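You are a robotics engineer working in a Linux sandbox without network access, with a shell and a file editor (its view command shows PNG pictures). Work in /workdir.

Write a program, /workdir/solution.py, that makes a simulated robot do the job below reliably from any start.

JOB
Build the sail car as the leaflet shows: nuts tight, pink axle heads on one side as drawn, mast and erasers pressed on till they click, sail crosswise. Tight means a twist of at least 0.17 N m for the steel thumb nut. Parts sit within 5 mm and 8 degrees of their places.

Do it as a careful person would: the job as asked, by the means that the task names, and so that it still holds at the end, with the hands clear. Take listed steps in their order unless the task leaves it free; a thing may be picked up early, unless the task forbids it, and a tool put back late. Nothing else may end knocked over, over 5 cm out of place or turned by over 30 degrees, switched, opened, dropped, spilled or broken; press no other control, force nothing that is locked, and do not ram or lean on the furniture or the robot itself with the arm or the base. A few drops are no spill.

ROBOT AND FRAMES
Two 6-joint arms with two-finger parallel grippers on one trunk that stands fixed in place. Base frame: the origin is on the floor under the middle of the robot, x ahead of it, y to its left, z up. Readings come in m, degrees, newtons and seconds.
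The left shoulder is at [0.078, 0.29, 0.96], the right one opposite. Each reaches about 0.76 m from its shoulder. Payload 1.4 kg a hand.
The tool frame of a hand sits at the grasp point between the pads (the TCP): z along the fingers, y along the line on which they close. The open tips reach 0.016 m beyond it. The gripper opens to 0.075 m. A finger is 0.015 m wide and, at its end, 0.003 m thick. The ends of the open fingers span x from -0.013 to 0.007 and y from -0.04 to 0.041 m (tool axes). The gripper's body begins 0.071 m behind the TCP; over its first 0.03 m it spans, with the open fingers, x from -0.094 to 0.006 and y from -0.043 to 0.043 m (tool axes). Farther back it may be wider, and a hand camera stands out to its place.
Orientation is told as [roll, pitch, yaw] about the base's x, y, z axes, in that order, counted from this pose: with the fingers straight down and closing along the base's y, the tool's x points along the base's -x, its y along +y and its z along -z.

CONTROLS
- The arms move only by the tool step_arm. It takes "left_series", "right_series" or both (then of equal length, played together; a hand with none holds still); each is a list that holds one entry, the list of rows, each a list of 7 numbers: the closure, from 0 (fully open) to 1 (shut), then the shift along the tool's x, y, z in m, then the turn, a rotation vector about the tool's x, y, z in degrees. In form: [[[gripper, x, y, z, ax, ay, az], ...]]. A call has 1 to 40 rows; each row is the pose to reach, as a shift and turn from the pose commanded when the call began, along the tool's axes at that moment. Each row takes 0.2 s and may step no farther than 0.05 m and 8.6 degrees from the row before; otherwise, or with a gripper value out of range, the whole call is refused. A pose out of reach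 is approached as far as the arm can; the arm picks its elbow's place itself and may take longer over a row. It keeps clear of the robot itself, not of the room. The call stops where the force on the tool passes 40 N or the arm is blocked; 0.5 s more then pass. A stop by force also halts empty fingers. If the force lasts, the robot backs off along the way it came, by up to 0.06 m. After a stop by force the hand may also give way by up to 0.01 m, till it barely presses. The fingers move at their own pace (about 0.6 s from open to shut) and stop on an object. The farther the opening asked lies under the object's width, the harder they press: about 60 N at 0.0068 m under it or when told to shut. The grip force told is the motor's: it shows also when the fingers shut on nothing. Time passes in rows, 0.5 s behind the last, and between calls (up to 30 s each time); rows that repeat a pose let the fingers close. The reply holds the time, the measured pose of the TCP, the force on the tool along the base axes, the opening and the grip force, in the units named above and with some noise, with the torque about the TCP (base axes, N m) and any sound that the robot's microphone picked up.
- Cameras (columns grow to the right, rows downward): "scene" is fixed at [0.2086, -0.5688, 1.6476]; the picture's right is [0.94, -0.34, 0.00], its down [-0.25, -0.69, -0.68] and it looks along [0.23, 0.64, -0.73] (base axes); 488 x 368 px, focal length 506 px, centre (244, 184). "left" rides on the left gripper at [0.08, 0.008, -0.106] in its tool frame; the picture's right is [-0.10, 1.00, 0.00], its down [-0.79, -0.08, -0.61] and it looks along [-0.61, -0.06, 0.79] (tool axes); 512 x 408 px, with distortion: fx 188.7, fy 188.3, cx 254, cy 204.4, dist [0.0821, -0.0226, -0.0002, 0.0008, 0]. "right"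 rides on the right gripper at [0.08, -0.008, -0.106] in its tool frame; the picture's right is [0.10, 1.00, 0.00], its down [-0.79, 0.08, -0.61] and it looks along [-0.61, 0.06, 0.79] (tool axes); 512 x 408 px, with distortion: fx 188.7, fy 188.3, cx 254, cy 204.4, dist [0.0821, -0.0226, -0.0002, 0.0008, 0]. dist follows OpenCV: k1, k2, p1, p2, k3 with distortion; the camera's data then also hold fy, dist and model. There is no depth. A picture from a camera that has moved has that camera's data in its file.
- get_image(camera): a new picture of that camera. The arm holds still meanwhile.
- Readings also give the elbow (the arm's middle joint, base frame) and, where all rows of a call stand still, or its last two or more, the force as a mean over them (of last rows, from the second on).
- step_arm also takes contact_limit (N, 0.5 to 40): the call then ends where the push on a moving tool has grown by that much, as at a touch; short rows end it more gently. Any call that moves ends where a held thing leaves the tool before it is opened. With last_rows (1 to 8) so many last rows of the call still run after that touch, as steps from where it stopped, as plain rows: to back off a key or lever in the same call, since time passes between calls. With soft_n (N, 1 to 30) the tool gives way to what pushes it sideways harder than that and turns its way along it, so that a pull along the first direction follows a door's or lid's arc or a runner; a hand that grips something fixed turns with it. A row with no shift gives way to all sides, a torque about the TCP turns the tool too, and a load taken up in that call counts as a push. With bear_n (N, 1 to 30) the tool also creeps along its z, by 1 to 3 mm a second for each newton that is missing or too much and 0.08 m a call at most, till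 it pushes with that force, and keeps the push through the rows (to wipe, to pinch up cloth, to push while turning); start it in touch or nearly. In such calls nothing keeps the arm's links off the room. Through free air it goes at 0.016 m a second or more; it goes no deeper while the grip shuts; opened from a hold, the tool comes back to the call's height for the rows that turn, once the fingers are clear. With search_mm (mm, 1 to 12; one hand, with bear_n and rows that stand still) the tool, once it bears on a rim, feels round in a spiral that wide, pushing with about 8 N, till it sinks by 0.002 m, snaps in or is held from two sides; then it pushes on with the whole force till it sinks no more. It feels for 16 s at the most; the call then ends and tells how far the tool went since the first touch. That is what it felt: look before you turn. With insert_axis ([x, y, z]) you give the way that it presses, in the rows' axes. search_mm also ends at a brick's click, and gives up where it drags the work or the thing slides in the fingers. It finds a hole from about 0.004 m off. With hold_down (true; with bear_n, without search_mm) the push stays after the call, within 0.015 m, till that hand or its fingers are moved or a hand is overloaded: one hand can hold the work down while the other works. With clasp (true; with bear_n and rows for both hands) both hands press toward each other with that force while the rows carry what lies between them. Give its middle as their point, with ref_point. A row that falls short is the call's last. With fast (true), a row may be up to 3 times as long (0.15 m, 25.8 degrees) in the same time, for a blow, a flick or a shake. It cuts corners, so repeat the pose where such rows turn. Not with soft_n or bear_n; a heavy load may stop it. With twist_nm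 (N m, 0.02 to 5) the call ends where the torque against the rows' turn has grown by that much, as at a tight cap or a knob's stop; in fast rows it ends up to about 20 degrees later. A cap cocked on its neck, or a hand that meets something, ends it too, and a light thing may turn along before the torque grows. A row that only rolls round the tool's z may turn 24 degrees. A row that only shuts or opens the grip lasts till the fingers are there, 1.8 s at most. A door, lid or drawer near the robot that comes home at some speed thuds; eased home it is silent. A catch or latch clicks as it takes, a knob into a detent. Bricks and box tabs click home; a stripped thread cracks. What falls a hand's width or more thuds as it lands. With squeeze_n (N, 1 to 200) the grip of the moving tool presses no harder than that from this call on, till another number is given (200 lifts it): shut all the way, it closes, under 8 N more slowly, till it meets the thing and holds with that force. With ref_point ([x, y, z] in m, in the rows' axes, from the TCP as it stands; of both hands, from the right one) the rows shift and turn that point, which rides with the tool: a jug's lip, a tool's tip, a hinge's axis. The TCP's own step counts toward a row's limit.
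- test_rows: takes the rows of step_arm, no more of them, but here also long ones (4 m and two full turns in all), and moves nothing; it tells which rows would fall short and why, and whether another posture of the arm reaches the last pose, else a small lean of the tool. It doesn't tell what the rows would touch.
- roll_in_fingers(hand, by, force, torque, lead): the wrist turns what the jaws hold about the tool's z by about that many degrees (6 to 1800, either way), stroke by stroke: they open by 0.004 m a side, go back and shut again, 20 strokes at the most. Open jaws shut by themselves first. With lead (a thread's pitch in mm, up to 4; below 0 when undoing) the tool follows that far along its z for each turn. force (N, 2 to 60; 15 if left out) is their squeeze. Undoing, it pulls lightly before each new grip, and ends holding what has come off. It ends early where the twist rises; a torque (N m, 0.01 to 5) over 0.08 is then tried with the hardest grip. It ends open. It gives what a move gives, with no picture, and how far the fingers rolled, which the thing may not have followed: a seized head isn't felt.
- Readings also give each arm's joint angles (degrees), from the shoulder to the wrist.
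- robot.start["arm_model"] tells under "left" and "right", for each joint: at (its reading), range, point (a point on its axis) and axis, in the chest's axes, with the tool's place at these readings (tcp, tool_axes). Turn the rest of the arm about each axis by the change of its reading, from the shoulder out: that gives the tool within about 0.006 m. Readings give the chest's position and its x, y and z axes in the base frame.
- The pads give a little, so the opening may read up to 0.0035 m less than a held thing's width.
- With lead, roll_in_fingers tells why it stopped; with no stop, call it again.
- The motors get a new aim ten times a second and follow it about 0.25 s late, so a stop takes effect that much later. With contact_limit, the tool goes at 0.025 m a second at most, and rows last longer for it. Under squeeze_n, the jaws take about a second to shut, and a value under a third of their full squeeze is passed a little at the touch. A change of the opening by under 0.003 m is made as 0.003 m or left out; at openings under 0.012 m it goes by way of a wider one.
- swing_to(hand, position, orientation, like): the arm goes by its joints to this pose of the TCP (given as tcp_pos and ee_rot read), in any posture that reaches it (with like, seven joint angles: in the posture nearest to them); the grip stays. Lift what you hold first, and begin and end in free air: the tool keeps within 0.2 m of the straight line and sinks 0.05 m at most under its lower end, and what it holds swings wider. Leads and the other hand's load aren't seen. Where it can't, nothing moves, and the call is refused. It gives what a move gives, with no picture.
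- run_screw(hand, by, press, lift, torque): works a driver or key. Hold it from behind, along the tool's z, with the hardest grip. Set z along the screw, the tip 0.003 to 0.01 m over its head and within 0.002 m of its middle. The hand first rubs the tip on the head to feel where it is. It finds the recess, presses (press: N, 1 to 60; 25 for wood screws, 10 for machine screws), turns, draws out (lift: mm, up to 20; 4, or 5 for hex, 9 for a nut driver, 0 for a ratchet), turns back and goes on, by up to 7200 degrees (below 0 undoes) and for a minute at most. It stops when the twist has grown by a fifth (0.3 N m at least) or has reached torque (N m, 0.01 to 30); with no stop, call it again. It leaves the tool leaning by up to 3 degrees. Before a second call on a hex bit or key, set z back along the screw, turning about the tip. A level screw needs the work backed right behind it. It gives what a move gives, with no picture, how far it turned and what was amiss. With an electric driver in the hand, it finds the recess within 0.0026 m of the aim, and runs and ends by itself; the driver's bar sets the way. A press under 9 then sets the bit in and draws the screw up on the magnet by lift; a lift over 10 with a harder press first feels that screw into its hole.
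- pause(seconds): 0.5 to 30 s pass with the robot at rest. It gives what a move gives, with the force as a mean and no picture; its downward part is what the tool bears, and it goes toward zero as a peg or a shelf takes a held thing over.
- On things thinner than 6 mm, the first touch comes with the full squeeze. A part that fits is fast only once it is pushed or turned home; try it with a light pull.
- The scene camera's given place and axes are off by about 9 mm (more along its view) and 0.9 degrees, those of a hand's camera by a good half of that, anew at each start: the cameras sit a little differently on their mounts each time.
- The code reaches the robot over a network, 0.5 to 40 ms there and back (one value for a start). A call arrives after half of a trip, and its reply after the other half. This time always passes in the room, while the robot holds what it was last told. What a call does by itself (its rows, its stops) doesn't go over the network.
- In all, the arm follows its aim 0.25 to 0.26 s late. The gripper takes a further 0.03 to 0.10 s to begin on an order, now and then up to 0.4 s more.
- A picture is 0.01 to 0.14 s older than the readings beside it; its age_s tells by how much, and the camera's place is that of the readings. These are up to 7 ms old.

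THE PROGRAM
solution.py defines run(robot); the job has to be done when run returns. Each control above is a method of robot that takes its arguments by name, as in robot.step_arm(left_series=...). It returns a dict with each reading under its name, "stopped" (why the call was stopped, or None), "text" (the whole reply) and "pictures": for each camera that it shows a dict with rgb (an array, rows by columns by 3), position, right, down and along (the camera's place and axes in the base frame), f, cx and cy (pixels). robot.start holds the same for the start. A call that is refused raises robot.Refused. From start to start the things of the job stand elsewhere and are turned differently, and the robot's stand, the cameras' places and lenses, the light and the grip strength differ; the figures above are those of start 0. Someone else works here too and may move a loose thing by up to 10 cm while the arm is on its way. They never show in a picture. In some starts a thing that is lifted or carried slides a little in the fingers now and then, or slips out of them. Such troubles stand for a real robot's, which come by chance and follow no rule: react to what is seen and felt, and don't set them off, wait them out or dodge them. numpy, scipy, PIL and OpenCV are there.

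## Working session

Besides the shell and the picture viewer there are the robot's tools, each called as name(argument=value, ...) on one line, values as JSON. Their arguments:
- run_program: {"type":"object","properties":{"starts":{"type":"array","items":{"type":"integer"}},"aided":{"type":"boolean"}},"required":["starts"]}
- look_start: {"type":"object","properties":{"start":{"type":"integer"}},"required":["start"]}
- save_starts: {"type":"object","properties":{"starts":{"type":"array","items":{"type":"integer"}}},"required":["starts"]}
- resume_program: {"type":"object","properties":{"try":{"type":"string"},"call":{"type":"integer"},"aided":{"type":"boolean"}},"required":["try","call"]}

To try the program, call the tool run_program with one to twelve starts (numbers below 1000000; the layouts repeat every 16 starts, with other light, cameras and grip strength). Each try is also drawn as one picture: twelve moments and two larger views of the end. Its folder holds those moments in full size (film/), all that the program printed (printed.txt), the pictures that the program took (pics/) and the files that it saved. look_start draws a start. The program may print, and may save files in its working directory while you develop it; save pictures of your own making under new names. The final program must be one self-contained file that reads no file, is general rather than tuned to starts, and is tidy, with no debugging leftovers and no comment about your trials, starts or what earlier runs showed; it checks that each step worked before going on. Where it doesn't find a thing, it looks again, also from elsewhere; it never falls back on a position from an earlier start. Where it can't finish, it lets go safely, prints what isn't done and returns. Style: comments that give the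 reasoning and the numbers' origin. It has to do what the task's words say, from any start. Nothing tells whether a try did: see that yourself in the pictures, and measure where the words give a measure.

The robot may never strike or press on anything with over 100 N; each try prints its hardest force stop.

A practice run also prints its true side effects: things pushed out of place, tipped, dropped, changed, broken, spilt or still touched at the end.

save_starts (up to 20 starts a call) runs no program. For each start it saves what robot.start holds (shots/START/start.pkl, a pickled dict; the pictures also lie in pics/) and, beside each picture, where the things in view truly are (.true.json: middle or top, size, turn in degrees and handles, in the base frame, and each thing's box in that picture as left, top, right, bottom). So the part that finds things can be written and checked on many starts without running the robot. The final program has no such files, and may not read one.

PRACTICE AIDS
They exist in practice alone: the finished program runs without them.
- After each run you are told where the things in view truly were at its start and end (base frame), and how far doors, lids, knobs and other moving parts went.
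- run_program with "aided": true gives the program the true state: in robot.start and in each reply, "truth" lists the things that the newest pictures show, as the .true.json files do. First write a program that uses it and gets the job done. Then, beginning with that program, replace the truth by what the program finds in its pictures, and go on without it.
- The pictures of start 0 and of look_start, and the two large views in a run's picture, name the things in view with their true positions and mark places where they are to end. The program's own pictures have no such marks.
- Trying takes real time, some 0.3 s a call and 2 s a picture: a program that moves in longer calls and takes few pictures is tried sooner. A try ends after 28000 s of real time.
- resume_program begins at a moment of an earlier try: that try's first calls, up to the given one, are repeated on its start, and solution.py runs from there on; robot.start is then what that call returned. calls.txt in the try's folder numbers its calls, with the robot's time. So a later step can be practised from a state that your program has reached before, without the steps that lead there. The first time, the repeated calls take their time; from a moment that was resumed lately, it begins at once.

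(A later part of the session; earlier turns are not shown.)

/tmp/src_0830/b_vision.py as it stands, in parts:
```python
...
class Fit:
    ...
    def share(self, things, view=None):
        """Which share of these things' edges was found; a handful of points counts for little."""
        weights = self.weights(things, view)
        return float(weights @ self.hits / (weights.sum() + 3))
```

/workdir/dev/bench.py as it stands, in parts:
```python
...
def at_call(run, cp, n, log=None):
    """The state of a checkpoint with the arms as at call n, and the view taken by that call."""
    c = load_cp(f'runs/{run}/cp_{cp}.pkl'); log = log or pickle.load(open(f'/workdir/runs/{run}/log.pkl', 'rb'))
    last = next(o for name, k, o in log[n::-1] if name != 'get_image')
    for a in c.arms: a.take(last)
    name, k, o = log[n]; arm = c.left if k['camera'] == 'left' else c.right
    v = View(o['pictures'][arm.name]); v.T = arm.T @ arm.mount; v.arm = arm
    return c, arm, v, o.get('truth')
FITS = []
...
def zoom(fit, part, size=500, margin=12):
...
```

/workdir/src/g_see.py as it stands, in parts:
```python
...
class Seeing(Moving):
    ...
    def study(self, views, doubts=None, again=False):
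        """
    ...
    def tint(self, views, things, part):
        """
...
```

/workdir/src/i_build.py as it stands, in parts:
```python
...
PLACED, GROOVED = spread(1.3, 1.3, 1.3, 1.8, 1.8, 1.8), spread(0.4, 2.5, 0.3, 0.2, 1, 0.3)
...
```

View /tmp/v.png

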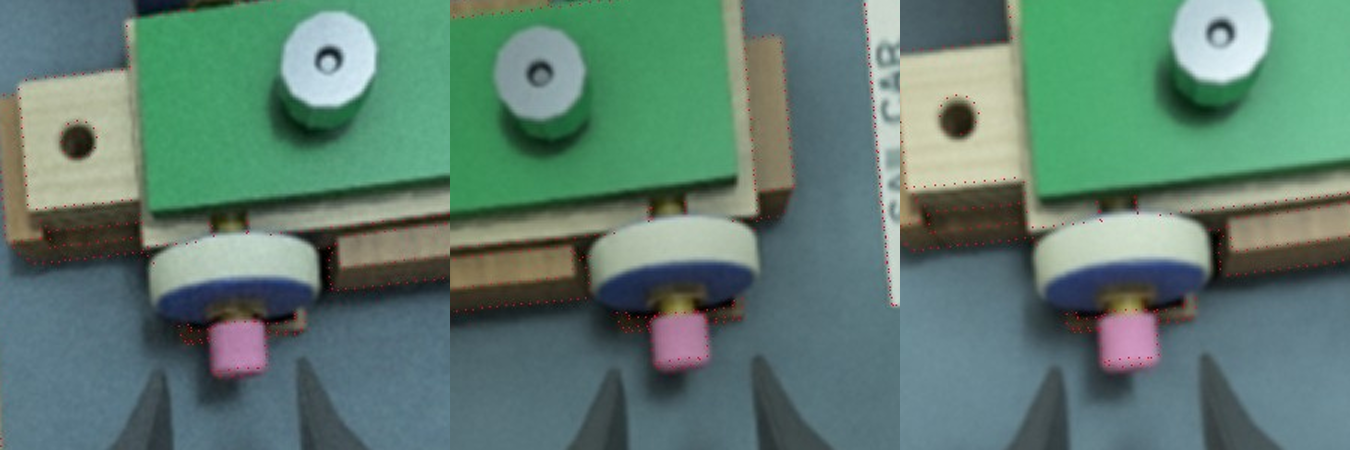

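```bash
cd /workdir && cat > /tmp/b3.py <<'E'
exec(open('/workdir/dev/bench.py').read())
ims=[]
for run,cp,n,k in (('021_start49',11,485,1),('021_start50',10,395,0),('021_start62',11,387,1)):
    c,arm,v,tr=at_call(run,cp,n)
    a=c.axles[k]; c.study({arm:v},{a:GROOVED}); fit=FITS[-1]
    print(fit.share([a]), c.tint([v],fit.things,a))
    ims.append(zoom(fit,a,440,6))
cv2.imwrite('/tmp/v.png',np.hstack(ims))
E
timeout 200 python /tmp/b3.py; sed -n '/^class Edges/,/^def guess/p' src/b_vision.py
```

```text
0.3957848652483688 0.6904761904761905
0.35186000914289656 0.6588235294117647
0.3526699866692946 0.6470588235294118
class Edges:
    """Points on edges, with the edge's normal in the picture and the colour step along it (0: any step)."""

    def __init__(self, view, points, normal, step, plain, source=None):
        self.view, self.points, self.normal, self.step, self.plain = view, points, normal, step, plain
        self.source, self.shiny = source, ~step.any(1)
        self.size = np.where(self.shiny, 0.5, np.linalg.norm(step, axis=1))

    def __len__(self):
        return len(self.points)

    def every(self, n):
        return Edges(self.view, self.points[::n], self.normal[::n], self.step[::n], self.plain[::n], self.source[::n])

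    def search(self, px, reach):
        """Looks across each edge within `reach` px: the best place, and how well it fits (0 to 1)."""
        s = np.arange(-reach - 1.5, reach + 1.51, 0.5)
        line = px[:, None] + s[:, None] * self.normal[:, None]
        side = (self.normal[:, ::-1] * [1, -1])[:, None]
        colours = np.maximum(sum(self.view.sample(line + k * side) for k in (-1, 0, 1)) / 3, 0)
        tones = tone(255 * colours ** (1 / GAMMA))
        step = weigh(tones[:, 4:] - tones[:, :-4])
        strength = np.linalg.norm(step, axis=2)
        match = np.where(self.shiny[:, None], strength, (step * unit(self.step)[:, None]).sum(2))
        likeness = np.clip(match / np.maximum(strength, 1e-6), 0, 1)
        fit = np.clip(match / (0.3 * self.size[:, None] + 0.03), 0, 1) * likeness ** 2
        i = np.arange(len(px))
        peaks = (match[:, 1:-1] >= match[:, :-2]) & (match[:, 1:-1] > match[:, 2:])
        best = (peaks * fit[:, 1:-1] * np.exp(-0.5 * (s[3:-3] / reach) ** 2) * (2 + np.tanh(match[:, 1:-1]))).argmax(1) + 1
        # The lens blurs light, not tones: so the place of a step in brightness is taken from the light.
        # A step in hue is better taken from the tones, where the shading of round things hardly shifts it.
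        light = colours[:, 4:] - colours[:, :-4]
        light = (light * unit(light[i, best])[:, None]).sum(2)
        hue = step - step.mean(2, keepdims=True)
        hued = np.sqrt(3) * self.step.std(1) > np.maximum(0.93 * self.size, 0.3)
        slope = np.where(hued[:, None], (hue * unit(hue[i, best])[:, None]).sum(2), light)
        top = best
        for _ in range(3):
            top = np.clip(top + np.stack([slope[i, top + k] for k in (-1, 0, 1)]).argmax(0) - 1, 1, slope.shape[1] - 2)
        a, b, c = slope[i, top - 1], slope[i, top], slope[i, top + 1]
        fine = 0.5 * (a - c) / np.minimum(a - 2 * b + c, -1e-9)
        good = peaks[i, best - 1] & (np.abs(fine) <= 0.6) & self.view.inside(px)
        return px + (s[top + 2] + 0.5 * np.clip(fine, -1, 1))[:, None] * self.normal, fit[i, best] * good

    def agreement(self, px, blur):
        """For many guesses of the points' pixels (guesses by points by 2): how well the picture agrees."""
        slopes, normal, scores = self.view.slopes(blur), self.normal[self.shiny], []
        wanted = ((self.normal[:, :, None] * unit(self.step)[:, None]).reshape(-1, 6)).astype(np.float32)
        for part in np.array_split(px, max(1, px.size // 400000)):
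            at = np.clip(np.rint(part).astype(int), 0, self.view.size - 1)
            found = slopes[at[..., 1] * self.view.size[0] + at[..., 0]]
            match, steel = np.einsum('gpk,pk->gp', found, wanted), found[:, self.shiny]
            match[:, self.shiny] = np.linalg.norm(steel[..., :3] * normal[:, :1] + steel[..., 3:] * normal[:, 1:], axis=2)
            likeness = np.clip(match / (np.sqrt(np.einsum('gpk,gpk->gp', found, found)) + 1e-6), 0, 1)
            fit = np.clip(match / (0.5 * self.size + 0.05), 0, 1) * likeness ** (2 + 4 * self.shiny)
            scores.append((fit * self.view.inside(part, 0)).mean(1))
        return np.concatenate(scores)


def settle(pixels_of, sets, information, reaches, start=None):
    """
    Fits a few numbers to edges. pixels_of(numbers) gives the pixels of each set's points; `information`
    (an inverse covariance) holds the numbers near 0. Returns them, their covariance, and for each point
    whether its edge was found where the fit puts it.
    """
    n = len(information)
    x = np.zeros(n) if start is None else np.array(start, float)
    normal, plain = np.vstack([e.normal for e in sets]), np.concatenate([e.plain for e in sets])
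    for reach in reaches:
        px = pixels_of(x)
        found, fit = (np.concatenate(a) for a in zip(*[e.search(p, reach) for e, p in zip(sets, px)]))
        px = np.vstack(px)
        J = np.stack([((np.vstack(pixels_of(x + 0.01 * d)) - px) * normal).sum(1) / 0.01 for d in np.eye(n)], 1)
        fit = fit * (np.abs(J).max(1) < 1e3)
        gap, dx = ((found - px) * normal).sum(1), np.zeros(n)
        for scale in np.geomspace(reach / 1.5, max(0.45, reach / 6), 6):
            # Neighbouring points err alike, so each counts as if it were good to 1 px only.
            weight = fit * (0.15 + 0.85 * plain) / (1 + ((gap - J @ dx) / scale) ** 2) ** (1 if reach > 3 else 1.5)
            H = J.T @ (J * weight[:, None]) + information
            dx = np.linalg.solve(H, J.T @ (gap * weight) - information @ x)
        x = x + dx
    return x, np.linalg.inv(H), (fit > 0.3) & (np.abs(gap - J @ dx) < 1.0)


def guess(sets, pixels_of, doubt):
```

View /tmp/v.png

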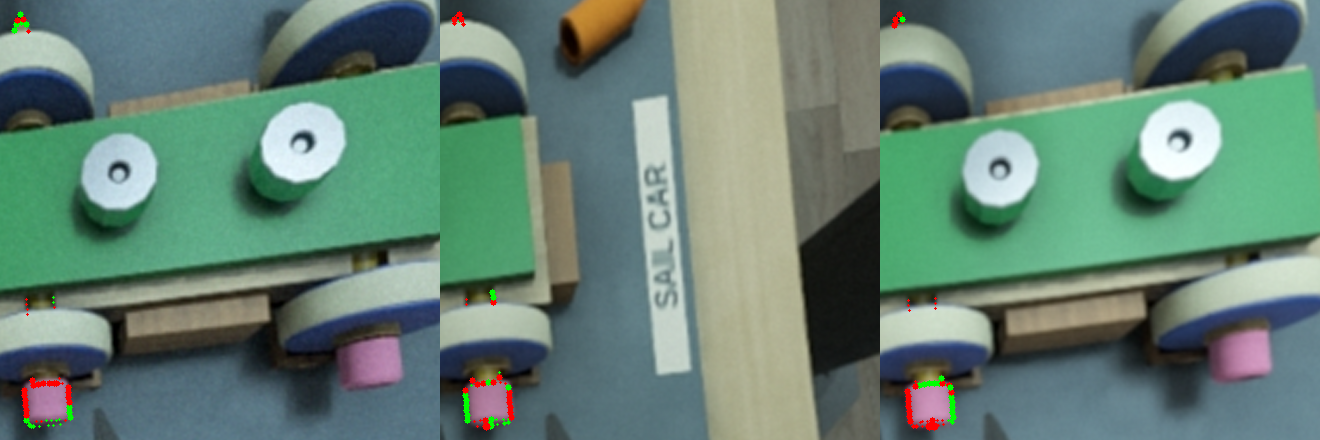

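```bash
cd /workdir; wc -l src/*.py dev/*.py; ls runs | tail -15; df -h /workdir | tail -1
```

```text
   101 src/a_head.py
   490 src/b_vision.py
    68 src/c_kin.py
   270 src/d_kit.py
   221 src/e_arm.py
   178 src/f_move.py
   310 src/g_see.py
   366 src/h_handle.py
   564 src/i_build.py
    13 dev/armfit.py
    29 dev/armfit2.py
    62 dev/ba.py
    46 dev/base.py
    19 dev/bench.py
   104 dev/dbg.py
    22 dev/e1.py
    27 dev/e10.py
    35 dev/e11.py
    47 dev/e12.py
    38 dev/e13.py
    29 dev/e2.py
    32 dev/e3.py
    55 dev/e4.py
    62 dev/e5.py
    12 dev/e6.py
    35 dev/e7.py
    40 dev/e8.py
    35 dev/e9.py
    48 dev/full.py
    82 dev/geo.py
    29 dev/kin.py
    30 dev/lib.py
    66 dev/mock.py
    12 dev/rec.py
    13 dev/sheet.py
    12 dev/sheet2.py
    29 dev/t1.py
    16 dev/t10.py
    12 dev/t11.py
    10 dev/t12.py
    14 dev/t13.py
    29 dev/t2.py
    11 dev/t20.py
    22 dev/t21.py
    27 dev/t22.py
    19 dev/t23.py
    10 dev/t24.py
    27 dev/t25.py
    24 dev/t26.py
    10 dev/t27.py
    23 dev/t28.py
    10 dev/t29.py
     7 dev/t3.py
    11 dev/t30.py
    16 dev/t4.py
    36 dev/t5.py
    32 dev/t6.py
    24 dev/t7.py
    32 dev/t8.py
    20 dev/t9.py
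     9 dev/tools.py
    80 dev/wire.py
    79 dev/wire2.py
  4241 total
020_start44
020_start45
020_start46
021_start48
021_start49
021_start50
021_start52
021_start53
021_start54
021_start56
021_start57
021_start59
021_start61
021_start62
021_start63
/dev/vda        252G  4.8G   77G   6% /
```

```bash
cd /workdir; cat src/h_handle.py
```

```text
# ---------------------------------------------------------------------------------------------
# Choosing grasps, picking parts up, and bringing them to their places.
# ---------------------------------------------------------------------------------------------

PLAY = 4.0          # the least gap between an opened finger and the part, in mm
# The corners of the fingertips; then those of the fingers' heels, the body, the motor and the camera.
TIP_CORNERS = np.array([(x, y, TIP) for x in (7.2, -5.2) for y in (-1, 1)])
BULK = np.array([(x, y, -64) for x in (-96, 7) for y in (-47, 47)] + [(-55, 0, -44), (-80, 0, -150), (-44, 36, -150),
                (-44, -36, -150), (-80, 0, -240), (-5, 0, -240), (66, 25, -95), (66, -25, -95), (95, 25, -115),
                (95, -25, -115), (112, 0, -142)])


def backed_off(T, length):
    """Tool poses drawn back from a grasp: halfway between upward and back along the fingers, between the pads."""
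    up = unit(Z - T[..., :3, 1] * T[..., 2:3, 1])
    T = T.copy()
    T[..., :3, 3] += length * unit(up - T[..., :3, 2])
    return T


def crowding(fingers, bulk):
    """The cost of these gaps: the fingertips are placed to about 1 mm, the rest of the hand to about 5."""
    cost = (np.maximum(3.5 - fingers, 0) / 1.5) ** 2 + (np.maximum(20 - bulk, 0) / 7) ** 2
    return np.where((fingers > 0.8) & (bulk > 7), cost, np.inf)


class Stay:
    """
    All the ways for an arm to hold a part through some poses; at the last it presses along `way` and opens.
    extra: a cost on top. reserved: things that stand for the room that the other arm is going to need.
    skew: the pads close so many degrees askew, from farther out, and turn the part square to them.
    """

    def __init__(self, arm, part, poses, way=None, extra=0.0, reserved=(), skew=0):
        self.arm, self.part, self.task, self.skew = arm, part, (poses, way, extra, reserved), skew
        self.places = np.array([turned(T, skew * Z, apply(T, part.middle)) for T in poses])[:, None] @ part.likes
        self.openings = part.widths + 2 * PLAY + abs(skew) / 3
        tools = self.places[:, :, None] @ part.grasps
        self.tools = np.concatenate([tools, backed_off(tools[-1:], 35)])
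        unease, self.q = arm.unease(self.tools)
        tips = np.einsum('...ij,...pj->...pi', tools[-1, ..., :3, :3], TIP_CORNERS * np.c_[
            np.ones(len(part.widths)), self.openings / 2 + 2.4, np.ones(len(part.widths))][:, None])
        tips, bulk = tips + tools[-1, ..., None, :3, 3], BULK @ tools[-1, ..., :3, :3].swapaxes(-1, -2) + tools[-1, ..., None, :3, 3]
        self.ease = unease.max(0) + extra
        if way is not None:
            # The wrist is the softest: the part is best pressed along a line that passes near it. A click takes
            # about 18 N, which an arm that gives more than 8 mm a newton can hardly bring up.
            wrists = tools[-1, ..., :3, :] @ [-ASIDE, 0, -HAND, 1]
            self.ease += (np.linalg.norm(np.cross(wrists - poses[-1][:3, 3], way), axis=-1) / 60) ** 2
            self.ease += (2 * np.maximum(arm.give(self.q[-2], way, poses[-1][:3, 3]) - 8, 0)) ** 2
        self.cost = self.ease + crowding(*[(p[..., 2] - ground(p)).min(-1) for p in (tips, bulk)])
        self.checked = np.zeros(self.cost.shape, bool)

    def check(self, like, g, things):
        """Replaces the cost of one way, which so far knows of the ground alone, by its true one."""
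        if not self.checked[like, g]:
            arm, things, bulk = self.arm, [*things, *self.task[3]], 20
            # The fingers must also have room to close: a holder's rim or the part's neighbour may lie between them.
            arm.show(self.q[-2, like, g], self.tools[-2, like, g], self.part.widths[g])
            fingers = clearance(arm.fingers, things, 3.5)
            for T, q in list(zip(self.tools[:, like, g], self.q[:, like, g]))[::-1]:
                if crowding(fingers, bulk) < np.inf:
                    arm.show(q, T, self.openings[g])
                    fingers = clearance(arm.fingers, things, fingers)
                    bulk = clearance([arm.palm] + arm.links, things, bulk)
            cost = max(self.cost[like, g], self.ease[like, g] + crowding(fingers, bulk))
            # Poses close to a crowded one are likely to be crowded too, and are put back in the queue.
            close = np.abs(self.tools[-1, ..., :3, :] - self.tools[-1, like, g, :3]) @ [1, 1, 1, 0.02]
            self.cost[(close.sum(-1) < 1.0) & ~self.checked] += 0.25 * min(cost - self.cost[like, g], 2)
            self.cost[like, g], self.checked[like, g] = cost, True


def outlook(stays):
    """The least that each grasp can cost the left and the right arm in any of the stays; half its own cost included."""
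    never = [np.full(len(stays[0].part.costs), np.inf)]
    return np.array([np.min(never + [stay.cost.min(0) + stay.part.costs / 2 for stay in stays if stay.arm.side == side], 0)
                     for side in (1, -1)])


def in_lanes(points):
    """Whether points lie where the fingers work on the wheels, the axles and the hub erasers."""
    x, y = np.abs(points[..., 0]), points[..., 1]
    return (np.abs(x - AXLE_X) < 32) & (y > -150) & (y < 250)


class Plan:
    """An arm, a grasp, and the part's poses (of those that look the same) where it is taken and put."""

    def __init__(self, source, goal, s, d, g, cost):
        self.arm, self.part, self.cost = source.arm, source.part, cost
        self.like, self.places = self.part.likes[s], goal.places[:, d]
        self.grasp, self.width, self.skew = self.part.grasps[g], self.part.widths[g], source.skew

    def tool(self):
        """The tool's pose for taking the part where it is now."""
        return turned(self.part.T @ self.grasp, self.skew * Z, self.part.centre)


class Handling(Seeing):

    def suits(self, arm, part, g):
        """Whether the part keeps clear of the hand that holds it, but for the pads."""
        if (arm.side, g) not in part.roomy:
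            arm.show(PARKED, part.T @ part.grasps[g], part.widths[g] + 2)
            part.roomy[arm.side, g] = clearance([part], arm.fingers, 1) > 0 and clearance([part], [arm.palm], 6) >= 6
        return part.roomy[arm.side, g]

    def stays(self, part, poses, way=None, extra=0.0):
        return [Stay(arm, part, poses, way, extra) for arm in self.arms]

    def lying(self, part, T, reserved=()):
        """The stays of a part that lies in this pose. Only the mast's eraser is light, short and loose enough to be taken askew."""
        skews = (0, -26, 26) if part is self.cap and T is part.T else (0,)
        return [Stay(arm, part, [shifted(T, part.way_out * Z), T], None, abs(skew) / 5, reserved, skew)
                for arm in self.arms for skew in skews]

    def match(self, sources, goals, patience=120):
        """The best plan from one of the sources to one of the goals, or None. Without sources, each goal is its own."""
        part, best, count = goals[0].part, None, 0
        pairs = [(a, b) for b in goals for a in sources or [b] if a.arm is b.arm]
        own = [part.costs.astype(float) for _ in pairs]
        while count < patience:
            totals = np.array([a.cost.min(0) + b.cost.min(0) + c for (a, b), c in zip(pairs, own)])
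            n, g = np.unravel_index(totals.argmin(), totals.shape)
            if totals[n, g] + 0.3 + count / 50 >= (best.cost if best else np.inf):
                break
            (a, b), arm = pairs[n], pairs[n][0].arm
            if not self.suits(arm, part, g):
                own[n][g] = np.inf
                continue
            s, d, other = a.cost[:, g].argmin(), b.cost[:, g].argmin(), self.other(arm)
            things = self.standing([part]) + (other.show() if other.load else other.show(PARKED))
            b.check(d, g, things)
            if b.cost[d, g] < np.inf:
                a.check(s, g, things)
            cost, count = a.cost[s, g] + b.cost[d, g] + own[n][g], count + 1
            if cost < (best.cost if best else np.inf):
                best = Plan(a, b, s, d, g, cost)
        for arm in self.arms:
            arm.show()
        return best

    def as_held(self, arm, tasks):
        """The best plan for one of the stays' tasks with the load as it lies in the hand, or None."""
        held = copy.copy(arm.load)
        held.grasps, held.widths, held.costs = inv(arm.hold)[None], np.array([arm.width]), np.zeros(1)
        held.roomy = {(arm.side, 0): True}
        return tasks and self.match(None, [Stay(arm, held, *task) for task in tasks])

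    def free_places(self, part):
        """Poses in which the part could lie on the board, away from the other things and from the car's lanes."""
        points = np.vstack([apply(thing.T, thing.wire) for thing in self.standing([part, self.shelf])])
        obstacles = cKDTree(points[points[:, 2] > 1, :2])
        grid = np.array([(x, y, 0.0) for x in range(-130, 131, 10) for y in range(-330, 331, 10)])
        if part is self.sail and part.axis[2] > 0.98 and not self.holder(part):
            yield from ((-2, part.T @ pose(R=spin(2, yaw))) for yaw in range(-75, 76, 15) if yaw)
        for rest in part.rests + part.leans:
            for yaw in [0] if part.round and abs(rest[2, 2]) > 0.99 else range(0, 360, 30):
                T = pose(R=spin(2, yaw)) @ rest
                T = shifted(T, -apply(T, part.middle) * [1, 1, 0])
                outline = (grid[:, None] + apply(T, part.wire[::1 + len(part.wire) // 30]))[..., :2]
                room = obstacles.query(outline, distance_upper_bound=35)[0].min(1)
                cost = (np.maximum(32 - room, 0) / 10) ** 2 + np.linalg.norm(grid - part.centre, axis=1) / 200
                cost += 4 * in_lanes(outline).any(1)
                cost[(room < 10) | (np.abs(outline) > (145, 345)).any((1, 2))] = np.inf
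                for _ in range(3):
                    if cost.min() < np.inf:
                        yield cost.min(), shifted(T, grid[cost.argmin()])
                        cost[np.linalg.norm(grid - grid[cost.argmin()], axis=1) < 120] = np.inf

    def detour(self, part, goals, worth=np.inf, later=()):
        """
        A plan that lays the part down where it can be taken better for its goal, also with the `later` things
        there. None if no such plan costs less than `worth`.
        """
        sources, (costs, places) = self.lying(part, part.T), zip(*self.free_places(part))
        if not self.match(None, sources, 400):
            return None
        rests = np.array([outlook(self.lying(part, T)) for T in places])
        direct = (rests + outlook(goals)).min((1, 2))
        # A place that doesn't lead to the goal may still lead to another one that does.
        onward = np.array([20 + min((costs + direct + (rests + rest).min((1, 2))).min(), 80 + 20 * self.random.random())
                           for rest in rests])
        least = costs + (rests + outlook(sources)).min((1, 2)) + np.minimum(direct, onward)
        best = worth, None
        for i in np.argsort(least)[:25]:
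            if least[i] + 1 < best[0]:
                rest = self.lying(part, places[i], later)
                first = self.match(sources, rest, 40)
                second = first and self.match(rest, goals, 40)
                if first:
                    best = min(best, (costs[i] + first.cost + (second.cost if second else onward[i] + 10), first),
                               key=lambda way: way[0])
        return best[1]

    def opening_at(self, arm, T, width, part):
        """The widest opening, up to 9 mm a side more than the part needs, that doesn't crowd the fingers."""
        q, gaps = arm.flaws.joints(T), []
        openings = np.minimum(width + 2 * np.array([PLAY, 6.5, 9]), FULL_GAP)
        for opening in openings:
            arm.show(q, T, opening)
            gaps.append(clearance(arm.fingers, self.standing([part]), 4))
        arm.show()
        return float(openings[np.array(gaps) > gaps[0] - 0.5].max())

    def take(self, plan):
        """Goes to the part, looks at it once more from close by, and grips it."""
        arm, part = plan.arm, plan.part
        part.T = part.T @ plan.like
        self.park(self.other(arm))
        arm.opening = self.opening_at(arm, plan.tool(), plan.width + abs(plan.skew) / 3, part)
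        self.travel(arm, backed_off(plan.tool(), 35))
        if not self.scan([arm], part, part.doubt, 9 * part.doubt if part.fitted else part.doubt + ASTRAY)[part] and not part.fast:
            part.lose()
            self.hunt_all(self.views[arm])
            raise Trouble('the %s is no longer where it was' % part.name)
        T = plan.tool()
        self.glide(arm, backed_off(T, 14))
        self.home_in(arm, backed_off(T, 14), TIP * Z, 1.5)
        self.glide(arm, backed_off(T, 0.5), 9)
        self.home_in(arm, T, TIP * Z, 1.0, tries=3)
        miss = offset(T, arm.T)
        self.grip(arm, 0, part.squeeze)
        part.stored = False
        if not -5 < arm.gap - plan.width < part.excess:
            self.let_go(arm, plan.width, part)
            raise Trouble('the %s is not between the pads' % part.name)
        part.squash(arm.gap / plan.width)
        # The pads centre the part and square it up; the other errors stay in the hold.
        arm.load, arm.hold, arm.width = part, inv(plan.grasp @ nudge(miss * [1, 0, 1, 0, 1, 0])), plan.width

    def carry(self, plan):
        """Takes the part to the first of the plan's places."""
        self.take(plan)
        plan.part.fitted = False
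        self.glide(plan.arm, shifted(plan.arm.T, plan.part.way_out * Z), 12, free=False)
        self.travel(plan.arm, self.tool_for(plan.arm, plan.places[0]))

    def bring(self, part, goals, mates):
        """
        Carries a part to one of the goals, and looks at it and its mates there. Where no good grasp serves, or
        it has slid too far in the fingers, it is first laid down otherwise.
        """
        for arm in self.arms:
            if arm.load not in (None, part):
                self.put_down(arm)
        for _ in range(6):
            arm = self.holder(part)
            if arm:
                plan = self.as_held(arm, [goal.task for goal in goals if goal.arm is arm])
                if not plan:
                    self.put_down(arm)
                    continue
                self.travel(arm, self.tool_for(arm, plan.places[0]))
            else:
                self.seek(part)
                plan = self.match(self.lying(part, part.T), goals)
                ideal = min((goal.cost.min(0) + part.costs).min() for goal in goals)
                # Each further grasp may fail, so a detour has to gain much.
                detour = (not plan or plan.cost > ideal + 12) and self.detour(part, goals, plan.cost - 8 if plan else np.inf)
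                if detour:
                    self.go_round(detour)
                    continue
                if not plan:
                    break
                self.carry(plan)
            self.check_hold(plan.arm, mates)
            slide = offset(plan.grasp, inv(plan.arm.hold))
            if np.linalg.norm(slide[:3]) < 3.5 and np.linalg.norm(slide[3:]) < 6:
                return plan
        raise NoWay('no way to take the %s to its place' % part.name)

    def go_round(self, plan):
        """Lays the part down at the plan's place; one that is only to be turned is turned as it stands."""
        arm, part, place = plan.arm, plan.part, plan.places[-1]
        if np.linalg.norm(place[:3, 3] - part.p) < 0.1:
            self.take(plan)
            arm.engaged, place = True, pose(part.p, place[:3, :3])
            self.glide(arm, self.tool_for(arm, place), free=False)
            self.leave(arm, place)
        else:
            self.carry(plan)
            self.check_hold(arm)
            self.lay(arm, place)

    def put_down(self, arm):
        """Lays the load down as it is held."""
        part = arm.load
        plan = self.as_held(arm, [([shifted(T, part.way_out * Z), T], None, cost) for cost, T in self.free_places(part)])
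        if not plan:
            raise NoWay('no place to put the %s down' % part.name)
        self.travel(arm, self.tool_for(arm, plan.places[0]))
        self.lay(arm, plan.places[-1])

    def lay(self, arm, place):
        self.glide(arm, self.tool_for(arm, shifted(place, 4 * Z)), 9)
        self.glide(arm, self.tool_for(arm, shifted(place, -1.5 * Z)), 5, free=False)
        self.leave(arm, place)

    def leave(self, arm, place):
        """Lets the load go on the board, and looks how it has come to lie."""
        part = arm.load
        self.let_go(arm)
        part.T, part.doubt = place, LEVEL
        if not self.look([arm], {part: TILTED + spread(2, 2, 0, 0, 0, 0)})[part]:
            part.lose()

    def check_hold(self, arm, mates=None, witness=False):
        """
        Looks how the part lies in the hand, and where the things are that it is to meet (thing: covariance).
        The hand's own camera hardly sees a slide along its view, and the fingers may shade the part;
        so where there is doubt the other hand looks too, from the side.
        """
        part, other = arm.load, self.other(arm)
        if arm.gap < arm.width - 6:
            raise Trouble('the %s has slipped out of the fingers' % part.name)
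        if not witness and self.scan([arm], part, SNUG, SLIPPED, mates)[part]:
            return
        try:
            if not other.load:
                self.watch(other, [part.centre], 170, [part.centre - (arm.T @ arm.mount)[:3, 3]])
        except NoWay:
            self.scan([arm], part, SNUG, SLIPPED, mates)
        else:
            self.scan(self.arms, part, 4 * SNUG, SLIPPED, mates)
            self.park(other)

    def tool_for(self, arm, place):
        return place @ inv(arm.hold)

    def relax(self, arm):
        """Takes the strain out of the soft joints, so that the hand stays where it is when it lets go."""
        if np.abs(arm.q + arm.droop - arm.aim).max() > 0.7:
            self.send({arm: arm.paced([arm.aim, arm.q + arm.droop], 15)})

    def let_go(self, arm, width=None, part=None):
        part, width = part or arm.load, width or arm.width
        self.relax(arm)
        arm.load, arm.engaged = None, False
        part.squash(1)
        self.grip(arm, self.opening_at(arm, arm.T, width, part))
        self.glide(arm, backed_off(arm.T, 35), 12)

    def recover(self, afresh):
        """After a trouble, gets both hands into free air. A load stays in the hand, unless it is to be taken afresh."""
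        for arm in self.arms:
            part = arm.load
            if part and (arm.engaged or arm.gap < arm.width - 6):
                slipped = arm.gap < arm.width - 6
                self.let_go(arm)
                part.doubt = TILTED
                if slipped or not self.scan([arm], part, TILTED, ASTRAY)[part]:
                    part.lose()
            elif part:
                self.relax(arm)
                self.scan([arm], part, SNUG, SLIPPED)
            elif self.room(arm, arm.q, 6, alone=True) < 6:
                self.relax(arm)
                if arm.opening < arm.gap:
                    self.grip(arm, min(arm.gap + 2 * PLAY, FULL_GAP))
                self.glide(arm, backed_off(arm.T, 35), 12)
        for arm in self.arms:
            if arm.load and afresh:
                self.put_down(arm)
```

```bash
cd /workdir; cat src/i_build.py | head -330
```

```text
# ---------------------------------------------------------------------------------------------
# Putting parts together.
# ---------------------------------------------------------------------------------------------

def hinged(thing, point, shift, tilt):
    """The covariance of a thing that may be shifted a little and tilted about a point."""
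    lever = np.eye(6)
    lever[:3, 3:] = np.radians(np.cross(np.eye(3), thing.centre - point)).T
    return lever @ spread(shift, shift, shift, tilt, tilt, tilt) @ lever.T


def sits(part, place):
    """Whether the part is well within the job's 5 mm and 8 degrees of its place."""
    miss = offset(part.nearest(place), part.T)
    return bool(np.linalg.norm(miss[:3]) < 3.5 and np.linalg.norm(miss[3:5]) < 6)


LEAN = 10.0     # degrees
# How far off a part may be that has been put in its place, and an axle in its groove.
PLACED, GROOVED = spread(1.3, 1.3, 1.3, 1.8, 1.8, 1.8), spread(0.4, 2.5, 0.3, 0.2, 1, 0.3)


class Fitting(Handling):

    def short_of(self, arm, place, way):
        return (place[:3, 3] - arm.load.p) @ way

    def asides(self, arm, way, size):
        """Shifts across the way to try one after the other: none, then to and fro along the pads, then across them."""
        u = unit(np.cross(way, arm.T[:3, 1]))
        return [size * (a * u + b * np.cross(way, u)) for a, b in ((0, 0), (1, 0), (-1, 0), (0, 1), (0, -1), (2, 0), (-2, 0))]

    def enter(self, arm, place, way, rim, lead, tolerance):
        """
        Starts the load into or onto its mate. `rim` mm before its place it could be stopped by the mate's rim;
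        its point `lead` comes first. It is tried lightly, and again a little aside, till it passes the rim.
        """
        for attempt, aside in enumerate([0 * Z] + self.asides(arm, way, 1.5 * tolerance)):
            if arm.engaged:
                return
            hover = shifted(place, aside - (rim + 2.5) * way)
            if attempt:
                self.glide(arm, self.tool_for(arm, shifted(hover, -2 * way)), 9, free=False)
                self.check_hold(arm, witness=attempt == 1)
            self.glide(arm, self.tool_for(arm, shifted(hover, -0.5 * way)), 9)
            self.home_in(arm, self.tool_for(arm, hover), apply(arm.hold, lead), tolerance, way, 4)
            self.glide(arm, self.tool_for(arm, shifted(hover, 9 * way)), 5, free=False)
            arm.engaged = self.short_of(arm, place, way) < rim - 2.5
        if not arm.engaged:
            self.glide(arm, self.tool_for(arm, shifted(place, -(rim + 10) * way)), 9, free=False)
            raise Trouble('the %s does not go in' % arm.load.name)

    def feed(self, arm, place, way, stride, most):
        """
        Slides the load toward its place, and returns the mm left. A stride that is held up bends the soft arm
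        aside; so strides are short, and a load that sticks is pushed straight on, with `most` N at the most.
        """
        left, force = self.short_of(arm, place, way), 0
        while left > 1.5 and force <= most:
            before, step = left, min(left + 2.5, 5 if force else stride)
            self.glide(arm, self.tool_for(arm, shifted(place, (step - left) * way)), 8, False, force * way)
            left = self.short_of(arm, place, way)
            force = force + 2 if before - left < step / 3 else max(force - 2 * (before - left > step), 0)
        return left

    def slide_home(self, arm, place, way, rim, stride, most, enough=2.0):
        """Feeds the load; where it catches, it is drawn back, though not off its mate, and tried a little aside."""
        for attempt, aside in enumerate(self.asides(arm, way, 1.5)):
            left = self.feed(arm, shifted(place, aside), way, stride, most)
            if left < enough:
                return
            self.glide(arm, self.tool_for(arm, shifted(place, -min(left + 6 + 6 * attempt, rim - 4) * way)), 8, free=False)
        raise Trouble('the %s sticks on its way' % arm.load.name)

    def lean(self, pushes):
        """Plays rows of (place, force) for each arm: its load is taken to that place and pushes with that force."""
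        series = {}
        for arm, rows in pushes.items():
            postures = [arm.flaws.joints(self.tool_for(arm, place)) for place, _ in rows]
            series[arm] = [q + arm.droop + arm.strain(q, force, arm.hold[:3, 3]) for q, (_, force) in zip(postures, rows)]
        self.send(series)

    def strongest(self, arm, way):
        """
        The hardest push that the robot allows. The soft arm has to be aimed up to 9 mm a newton beyond what it
        presses; but an aim may lie neither 0.2 m from the tool nor within about 35 mm of the other arm.
        """
        other, at = self.other(arm), arm.hold[:3, 3]
        for force in np.arange(min(190 / arm.give(arm.q, way, arm.load.p), 32), 10, -1):
            arm.show(arm.q + arm.strain(arm.q, force * way, at))
            if clearance(arm.hand + arm.links, other.hand + other.links, 35) >= 35:
                break
        arm.show()
        return force

    def press(self, arm, place, way, backing=None):
        """
        Presses harder each time, till it clicks. backing: the place of the other hand's load, which pushes back
        2 N harder. A call that ends 0.1 m short of its aim counts as blocked, so each press eases off in its call.
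        """
        pushers = {arm: (place, way, 0)}
        if backing is not None:
            pushers[self.other(arm)] = backing, -way, 2
        most = min(self.strongest(each, d) - more for each, (_, d, more) in pushers.items())
        for peak in np.minimum((15, 20, 25, 30), most):
            if arm.load.fast:
                return
            shares = np.r_[np.linspace(0, 1, int(peak / 2.5))[1:], np.ones(5), np.linspace(1, 0.05, int(peak / 2.5))]
            now = {each: shifted(T, -self.short_of(each, T, d) * d) for each, (T, d, _) in pushers.items()}
            self.lean({each: [(now[each], share * (peak + more) * d) for share in shares] for each, (_, d, more) in pushers.items()})

    def hook_in(self, part, seat, rim, foot, peg, way=None):
        """
        The mast in its hole and a nut on its stud have 0.5 mm of play, less than the arm can aim. But with the
        part leaning, the peg's edge dips into the hole from 3 mm off, and is centred as it is slid against the
        hole's side. Then the part is set upright. foot: its lowest point. peg: 1 if it is the peg, -1 if the hole.
        """
        def at(toward, shift, up, lean):
            T = shifted(part.nearest(seat()) if self.holder(part) else seat(), shift + (rim + up) * Z)
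            return turned(T, lean * np.cross(Z, toward), apply(T, foot))

        goals, mates = [], {self.chassis: CRADLED}
        for arm, side in itertools.product(self.arms, (1, -1)):
            toward = side * unit((seat()[:3, 3] - apply(arm.flaws.base, ROOT * [1, arm.side, 1])) * [1, 1, 0])
            goals.append(Stay(arm, part, [at(toward, 0, 8, LEAN), seat()], way))
        plan = self.bring(part, goals, mates)
        arm, toward = plan.arm, unit(plan.places[0][:3, 2] * [1, 1, 0])
        for attempt, aside in enumerate(np.outer((0, 0, 2, -2), np.cross(Z, toward))):
            start, slide = aside - 3 * peg * toward, peg * toward
            self.glide(arm, self.tool_for(arm, at(toward, start, 5, LEAN)), 9, free=not attempt)
            if attempt:
                self.check_hold(arm, mates, witness=attempt == 1)
            self.home_in(arm, self.tool_for(arm, at(toward, start, 3.5, LEAN)), apply(arm.hold, foot), 0.8, toward, 4)
            rows = [(at(toward, start, up, LEAN), 0 * Z) for up in (2, 0.5)] + [(at(toward, start, 0, LEAN), -2 * Z)] * 2
            rows += [(at(toward, start + far * slide, -1, LEAN), 0.2 * far * slide - 2.5 * Z) for far in (1, 2, 3, 4, 5, 5.5, 5.5)]
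            rows += [(at(toward, aside, -2, share * LEAN), share * slide - 3 * Z) for share in (0.8, 0.6, 0.4, 0.2, 0, 0)]
            self.lean({arm: rows})
            arm.engaged = self.short_of(arm, seat(), -Z) < rim - 3.5
            if arm.engaged:
                return arm
        self.glide(arm, shifted(arm.T, 10 * Z), 9, free=False)
        raise Trouble('the %s does not find its way in' % part.name)

    def confirm(self, arm, part, place, mates=None, doubt=PLACED):
        """Looks whether a part that has been let go sits in its place."""
        part.T, part.doubt = place, doubt
        seen = self.scan([arm], part, doubt, 9 * doubt, mates)[part]
        part.fitted = part.fast or bool(seen) and sits(part, place)
        if not seen:
            part.lose()
        if not part.fitted:
            raise Trouble('the %s has not stayed in its place' % part.name)


# ---------------------------------------------------------------------------------------------
# Screwing a nut down. The thread rises 1 mm a turn, and the nut has six turns to go.
# ---------------------------------------------------------------------------------------------

NUT_SEAT = DECK_TOP + NUT_HEIGHT / 2        # the height of a seated nut's middle
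NUT_OPEN, NUT_LIGHT = 36.0, 21.8            # openings: 6 mm clear on each side, and a squeeze of about 15 N
TIGHT, TIGHT_ENOUGH = 0.33, 0.25            # N m: the 0.17 asked for, with room for the joints' friction
LOOSE = 0.12                                # N m: friction alone shows as less than this


class Screwing(Fitting):

    def around(self, nut, pitch, yaws):
        """Tool poses with the nut's head in the middle of the pads and the fingertips clear of the deck."""
        R = spin(1, -pitch) @ DOWN
        T = pose(2 * Z - R @ [-1.5, 0, TIP - 7.5], R)
        T[2, 3] += max(0, DECK_TOP + 1.7 - nut.p[2] - apply(T, TIP_CORNERS * [1, 0, 1])[:, 2].min())
        return np.array([pose(nut.p, spin(2, yaw)) @ T for yaw in yaws])

    def best_stroke(self, nut):
        """The arm, the tool's pitch and the yaws (10 degrees apart, clockwise) of the longest easy stroke."""
        strokes, yaws = [], np.arange(720, 0, -10)
        for arm, pitch in itertools.product(self.arms, range(0, 41, 5)):
            cost, q = arm.unease(self.around(nut, pitch, yaws))
            first = 0
            for i in range(1, len(yaws)):
                if cost[i] > 4 or cost[i - 1] > 4 or np.abs(q[i] - q[i - 1]).max() > 16:
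                    first = i
                strokes.append((10 * (i - first) - 2 * pitch - 5 * cost[first:i + 1].mean(), arm, pitch, slice(first, i + 1)))
        checked = {}
        for _, arm, pitch, span in sorted(strokes, key=lambda stroke: -stroke[0]):
            if len(yaws[span]) < 6:
                break
            things = self.standing([nut, self.deck]) + self.other(arm).show(PARKED)
            for yaw, T in zip(yaws[span] % 360, self.around(nut, pitch, yaws[span])):
                if (arm, pitch, yaw) not in checked:
                    arm.show(arm.flaws.joints(T), T, NUT_OPEN)
                    checked[arm, pitch, yaw] = (clearance(arm.fingers, things, 3) >= 3
                                                and clearance([arm.palm] + arm.links, things, 15) >= 15)
                if not checked[arm, pitch, yaw]:
                    break
            else:
                for each in self.arms:
                    each.show()
                return arm, pitch, yaws[span]
        raise NoWay('no hand can turn the nut')

    def sweep(self, arm, opening, poses, **options):
        """Gives the fingers two rows to get to the opening, and swings the tool through the poses."""
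        arm.opening = opening
        corners = [arm.aim] + [arm.flaws.joints(T) + arm.droop for T in poses]
        self.send({arm: [arm.aim] * 2 + arm.paced(corners, 45, 22)}, fast=True, **options)

    def twist(self, arm, nut):
        """The clockwise twist on the nut, from how far the joints trail; each is in doubt by its friction."""
        J = jacobian(arm.flaws.bent(arm.q), arm.side, apply(inv(arm.T), nut.p)).T * np.r_[[0.001 * np.degrees(1)] * 3, [1] * 3]
        lag = arm.aim - arm.droop - arm.q
        lag[5] -= np.clip(lag[5], -FRICTION[5], FRICTION[5])
        doubt = np.radians([0.4, 0.4, 0.4, 0.3, 0.3, 0.1]) * STIFFNESS
        loads = spread(2, 2, 4, 0.1, 0.1, 1)        # what forces and torques the pads can pass on
        return -(loads @ J.T @ np.linalg.solve(J @ loads @ J.T + spread(*doubt), np.radians(lag) * STIFFNESS))[5]

    def tighten(self, arm, nut, pitch, yaw):
        """
        Turns on in small steps with the hardest grip, and returns the greatest twist. The pads slip on the steel
        till they bear on its corners, which are 30 degrees apart.
        """
        poses, step = self.around(nut, pitch, yaw - np.arange(0, 46, 2.5)), 0
        self.sweep(arm, NUT_OPEN, poses[:1])
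        self.home_in(arm, poses[0], apply(inv(poses[0]), nut.p), 0.8, tries=4)
        self.grip(arm, 0, 200)
        lead, most = arm.aim - arm.flaws.joints(poses[0]), 0
        while step < (len(poses) - 2 if most > LOOSE else 6) and most < TIGHT:
            step += 2 if most < 0.2 else 1
            T = poses[step]
            try:
                self.send({arm: [arm.flaws.joints(T) + lead]})
            except Slip:
                break
            if abs(apply(inv(arm.T), nut.p)[0] - apply(inv(T), nut.p)[0]) > 3 or arm.gap < 21:
                break       # the pads are rolling off
            most = max(most, self.twist(arm, nut))
        self.relax(arm)
        self.grip(arm, NUT_OPEN)
        return most

    def run_down(self, arm, nut, pitch, yaws):
        """
        Turns the nut with a light grip, four turns at the most, and tells whether it should be seated by now.
        The picture tells its height to half a turn. Too many turns do no harm: the grip just slips.
        """
        left, stroke = 360 * (nut.p[2] - NUT_SEAT + 1), yaws[0] - yaws[-1]
        for _ in range(int(np.ceil(np.clip(left, 250, 1300) / stroke))):
            self.sweep(arm, NUT_OPEN, self.around(nut, pitch, self.way_back(arm, nut, pitch, yaws, 0)), squeeze_n=200.0)
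            try:
                self.sweep(arm, NUT_LIGHT, self.around(nut, pitch, yaws))
            except Slip:
                return True
            nut.T = pose(nut.p - Z * np.clip(stroke / 360, 0, nut.p[2] - NUT_SEAT))
        self.grip(arm, NUT_OPEN)
        return left < 1500

    def screw_down(self, nut):
        arm, pitch, yaws = self.best_stroke(nut)
        middle, twists = len(yaws) // 2 - 2, []
        self.park(self.other(arm))
        arm.opening, start = NUT_OPEN, self.around(nut, pitch, yaws[:1])[0]
        self.travel(arm, backed_off(start, 25))
        for _ in range(10):
            if not self.look([arm], {nut: spread(0.4, 0.4, 1.5, 0.5, 0.5, 0.5)})[nut]:
                nut.lose()
                raise Trouble('the nut is not on its stud')
            nut.T = pose(nut.p)
            if (not twists or twists[-1] < LOOSE) and not self.run_down(arm, nut, pitch, yaws):
                continue
            self.sweep(arm, NUT_OPEN, self.around(nut, pitch, self.way_back(arm, nut, pitch, yaws, middle)))
            twists.append(self.tighten(arm, nut, pitch, yaws[middle]))
            if twists[-1] > TIGHT or sum(twist > TIGHT_ENOUGH for twist in twists) > 1:
                break
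        else:
            raise Trouble('the nut does not come tight')
        self.glide(arm, backed_off(arm.T, 35), 12)
        self.confirm(arm, nut, self.chassis.T @ pose((np.sign(nut.p[0]) * STUD_X, 0, NUT_SEAT)))
        nut.fast = True

    def way_back(self, arm, nut, pitch, yaws, to):
        """The stroke's yaws from the hand's present one to number `to`."""
        now = np.argmin([np.linalg.norm(turn_of(T @ inv(arm.T))) for T in self.around(nut, pitch, yaws)])
        return yaws[np.linspace(now, to, abs(to - now) + 1).round().astype(int)]


# ---------------------------------------------------------------------------------------------
# The leaflet's steps. The chassis (step 1) lies in its cradle.
# ---------------------------------------------------------------------------------------------

AXLE_HEIGHT = 26.2                                  # an axle lies in its groove, 11 mm high, under the deck
HEAD_END = 35 + 2 * HUB_HALF + HEAD_LENGTH          # chassis, left wheel and the axle's head lie against each other
SOCKET = 27.0                                       # so deep a pencil's point goes into an eraser
MAST_FOOT = 17.0
FIRM = 35.0                                         # N; the pads hold about as much lengthwise as they squeeze
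GOES = 6


class Building(Screwing):
    room_made = False

    def on_car(self, p, axis=Z):
        return self.chassis.T @ along(np.array(p, float), axis)

    def on_mast(self, height, yaw=0):
        """A pose on the mast, turned so far from the car's own heading."""
        return pose(self.mast.at(height), turn(swing(Z, self.mast.axis)) @ self.chassis.T[:3, :3] @ spin(2, yaw))

    def room_for(self, arm, T):
        """The room that an arm will take up with its tool in this pose."""
        things = [copy.copy(thing) for thing in arm.show(arm.flaws.joints(T), T) if thing is not arm.load]
        arm.show()
        return things

    def regrip(self, part, place, way, arms, reserved=()):
        """Takes a part where it sits on its mate, so as to move it to `place`. Returns the arm."""
        plan = self.match(None, [Stay(arm, part, [part.T, part.nearest(place)], way, 0, reserved) for arm in arms])
        if not plan:
            raise NoWay('no hand can take the %s where it sits' % part.name)
        self.take(plan)
        plan.arm.engaged = True
        return plan.arm

    def begun(self, part, place, way, rim):
        """Whether an earlier go has left the part on its mate, past the rim."""
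        if self.holder(part):
            return False
        self.seek(part)
        rest = place[:3, 3] - part.p
```

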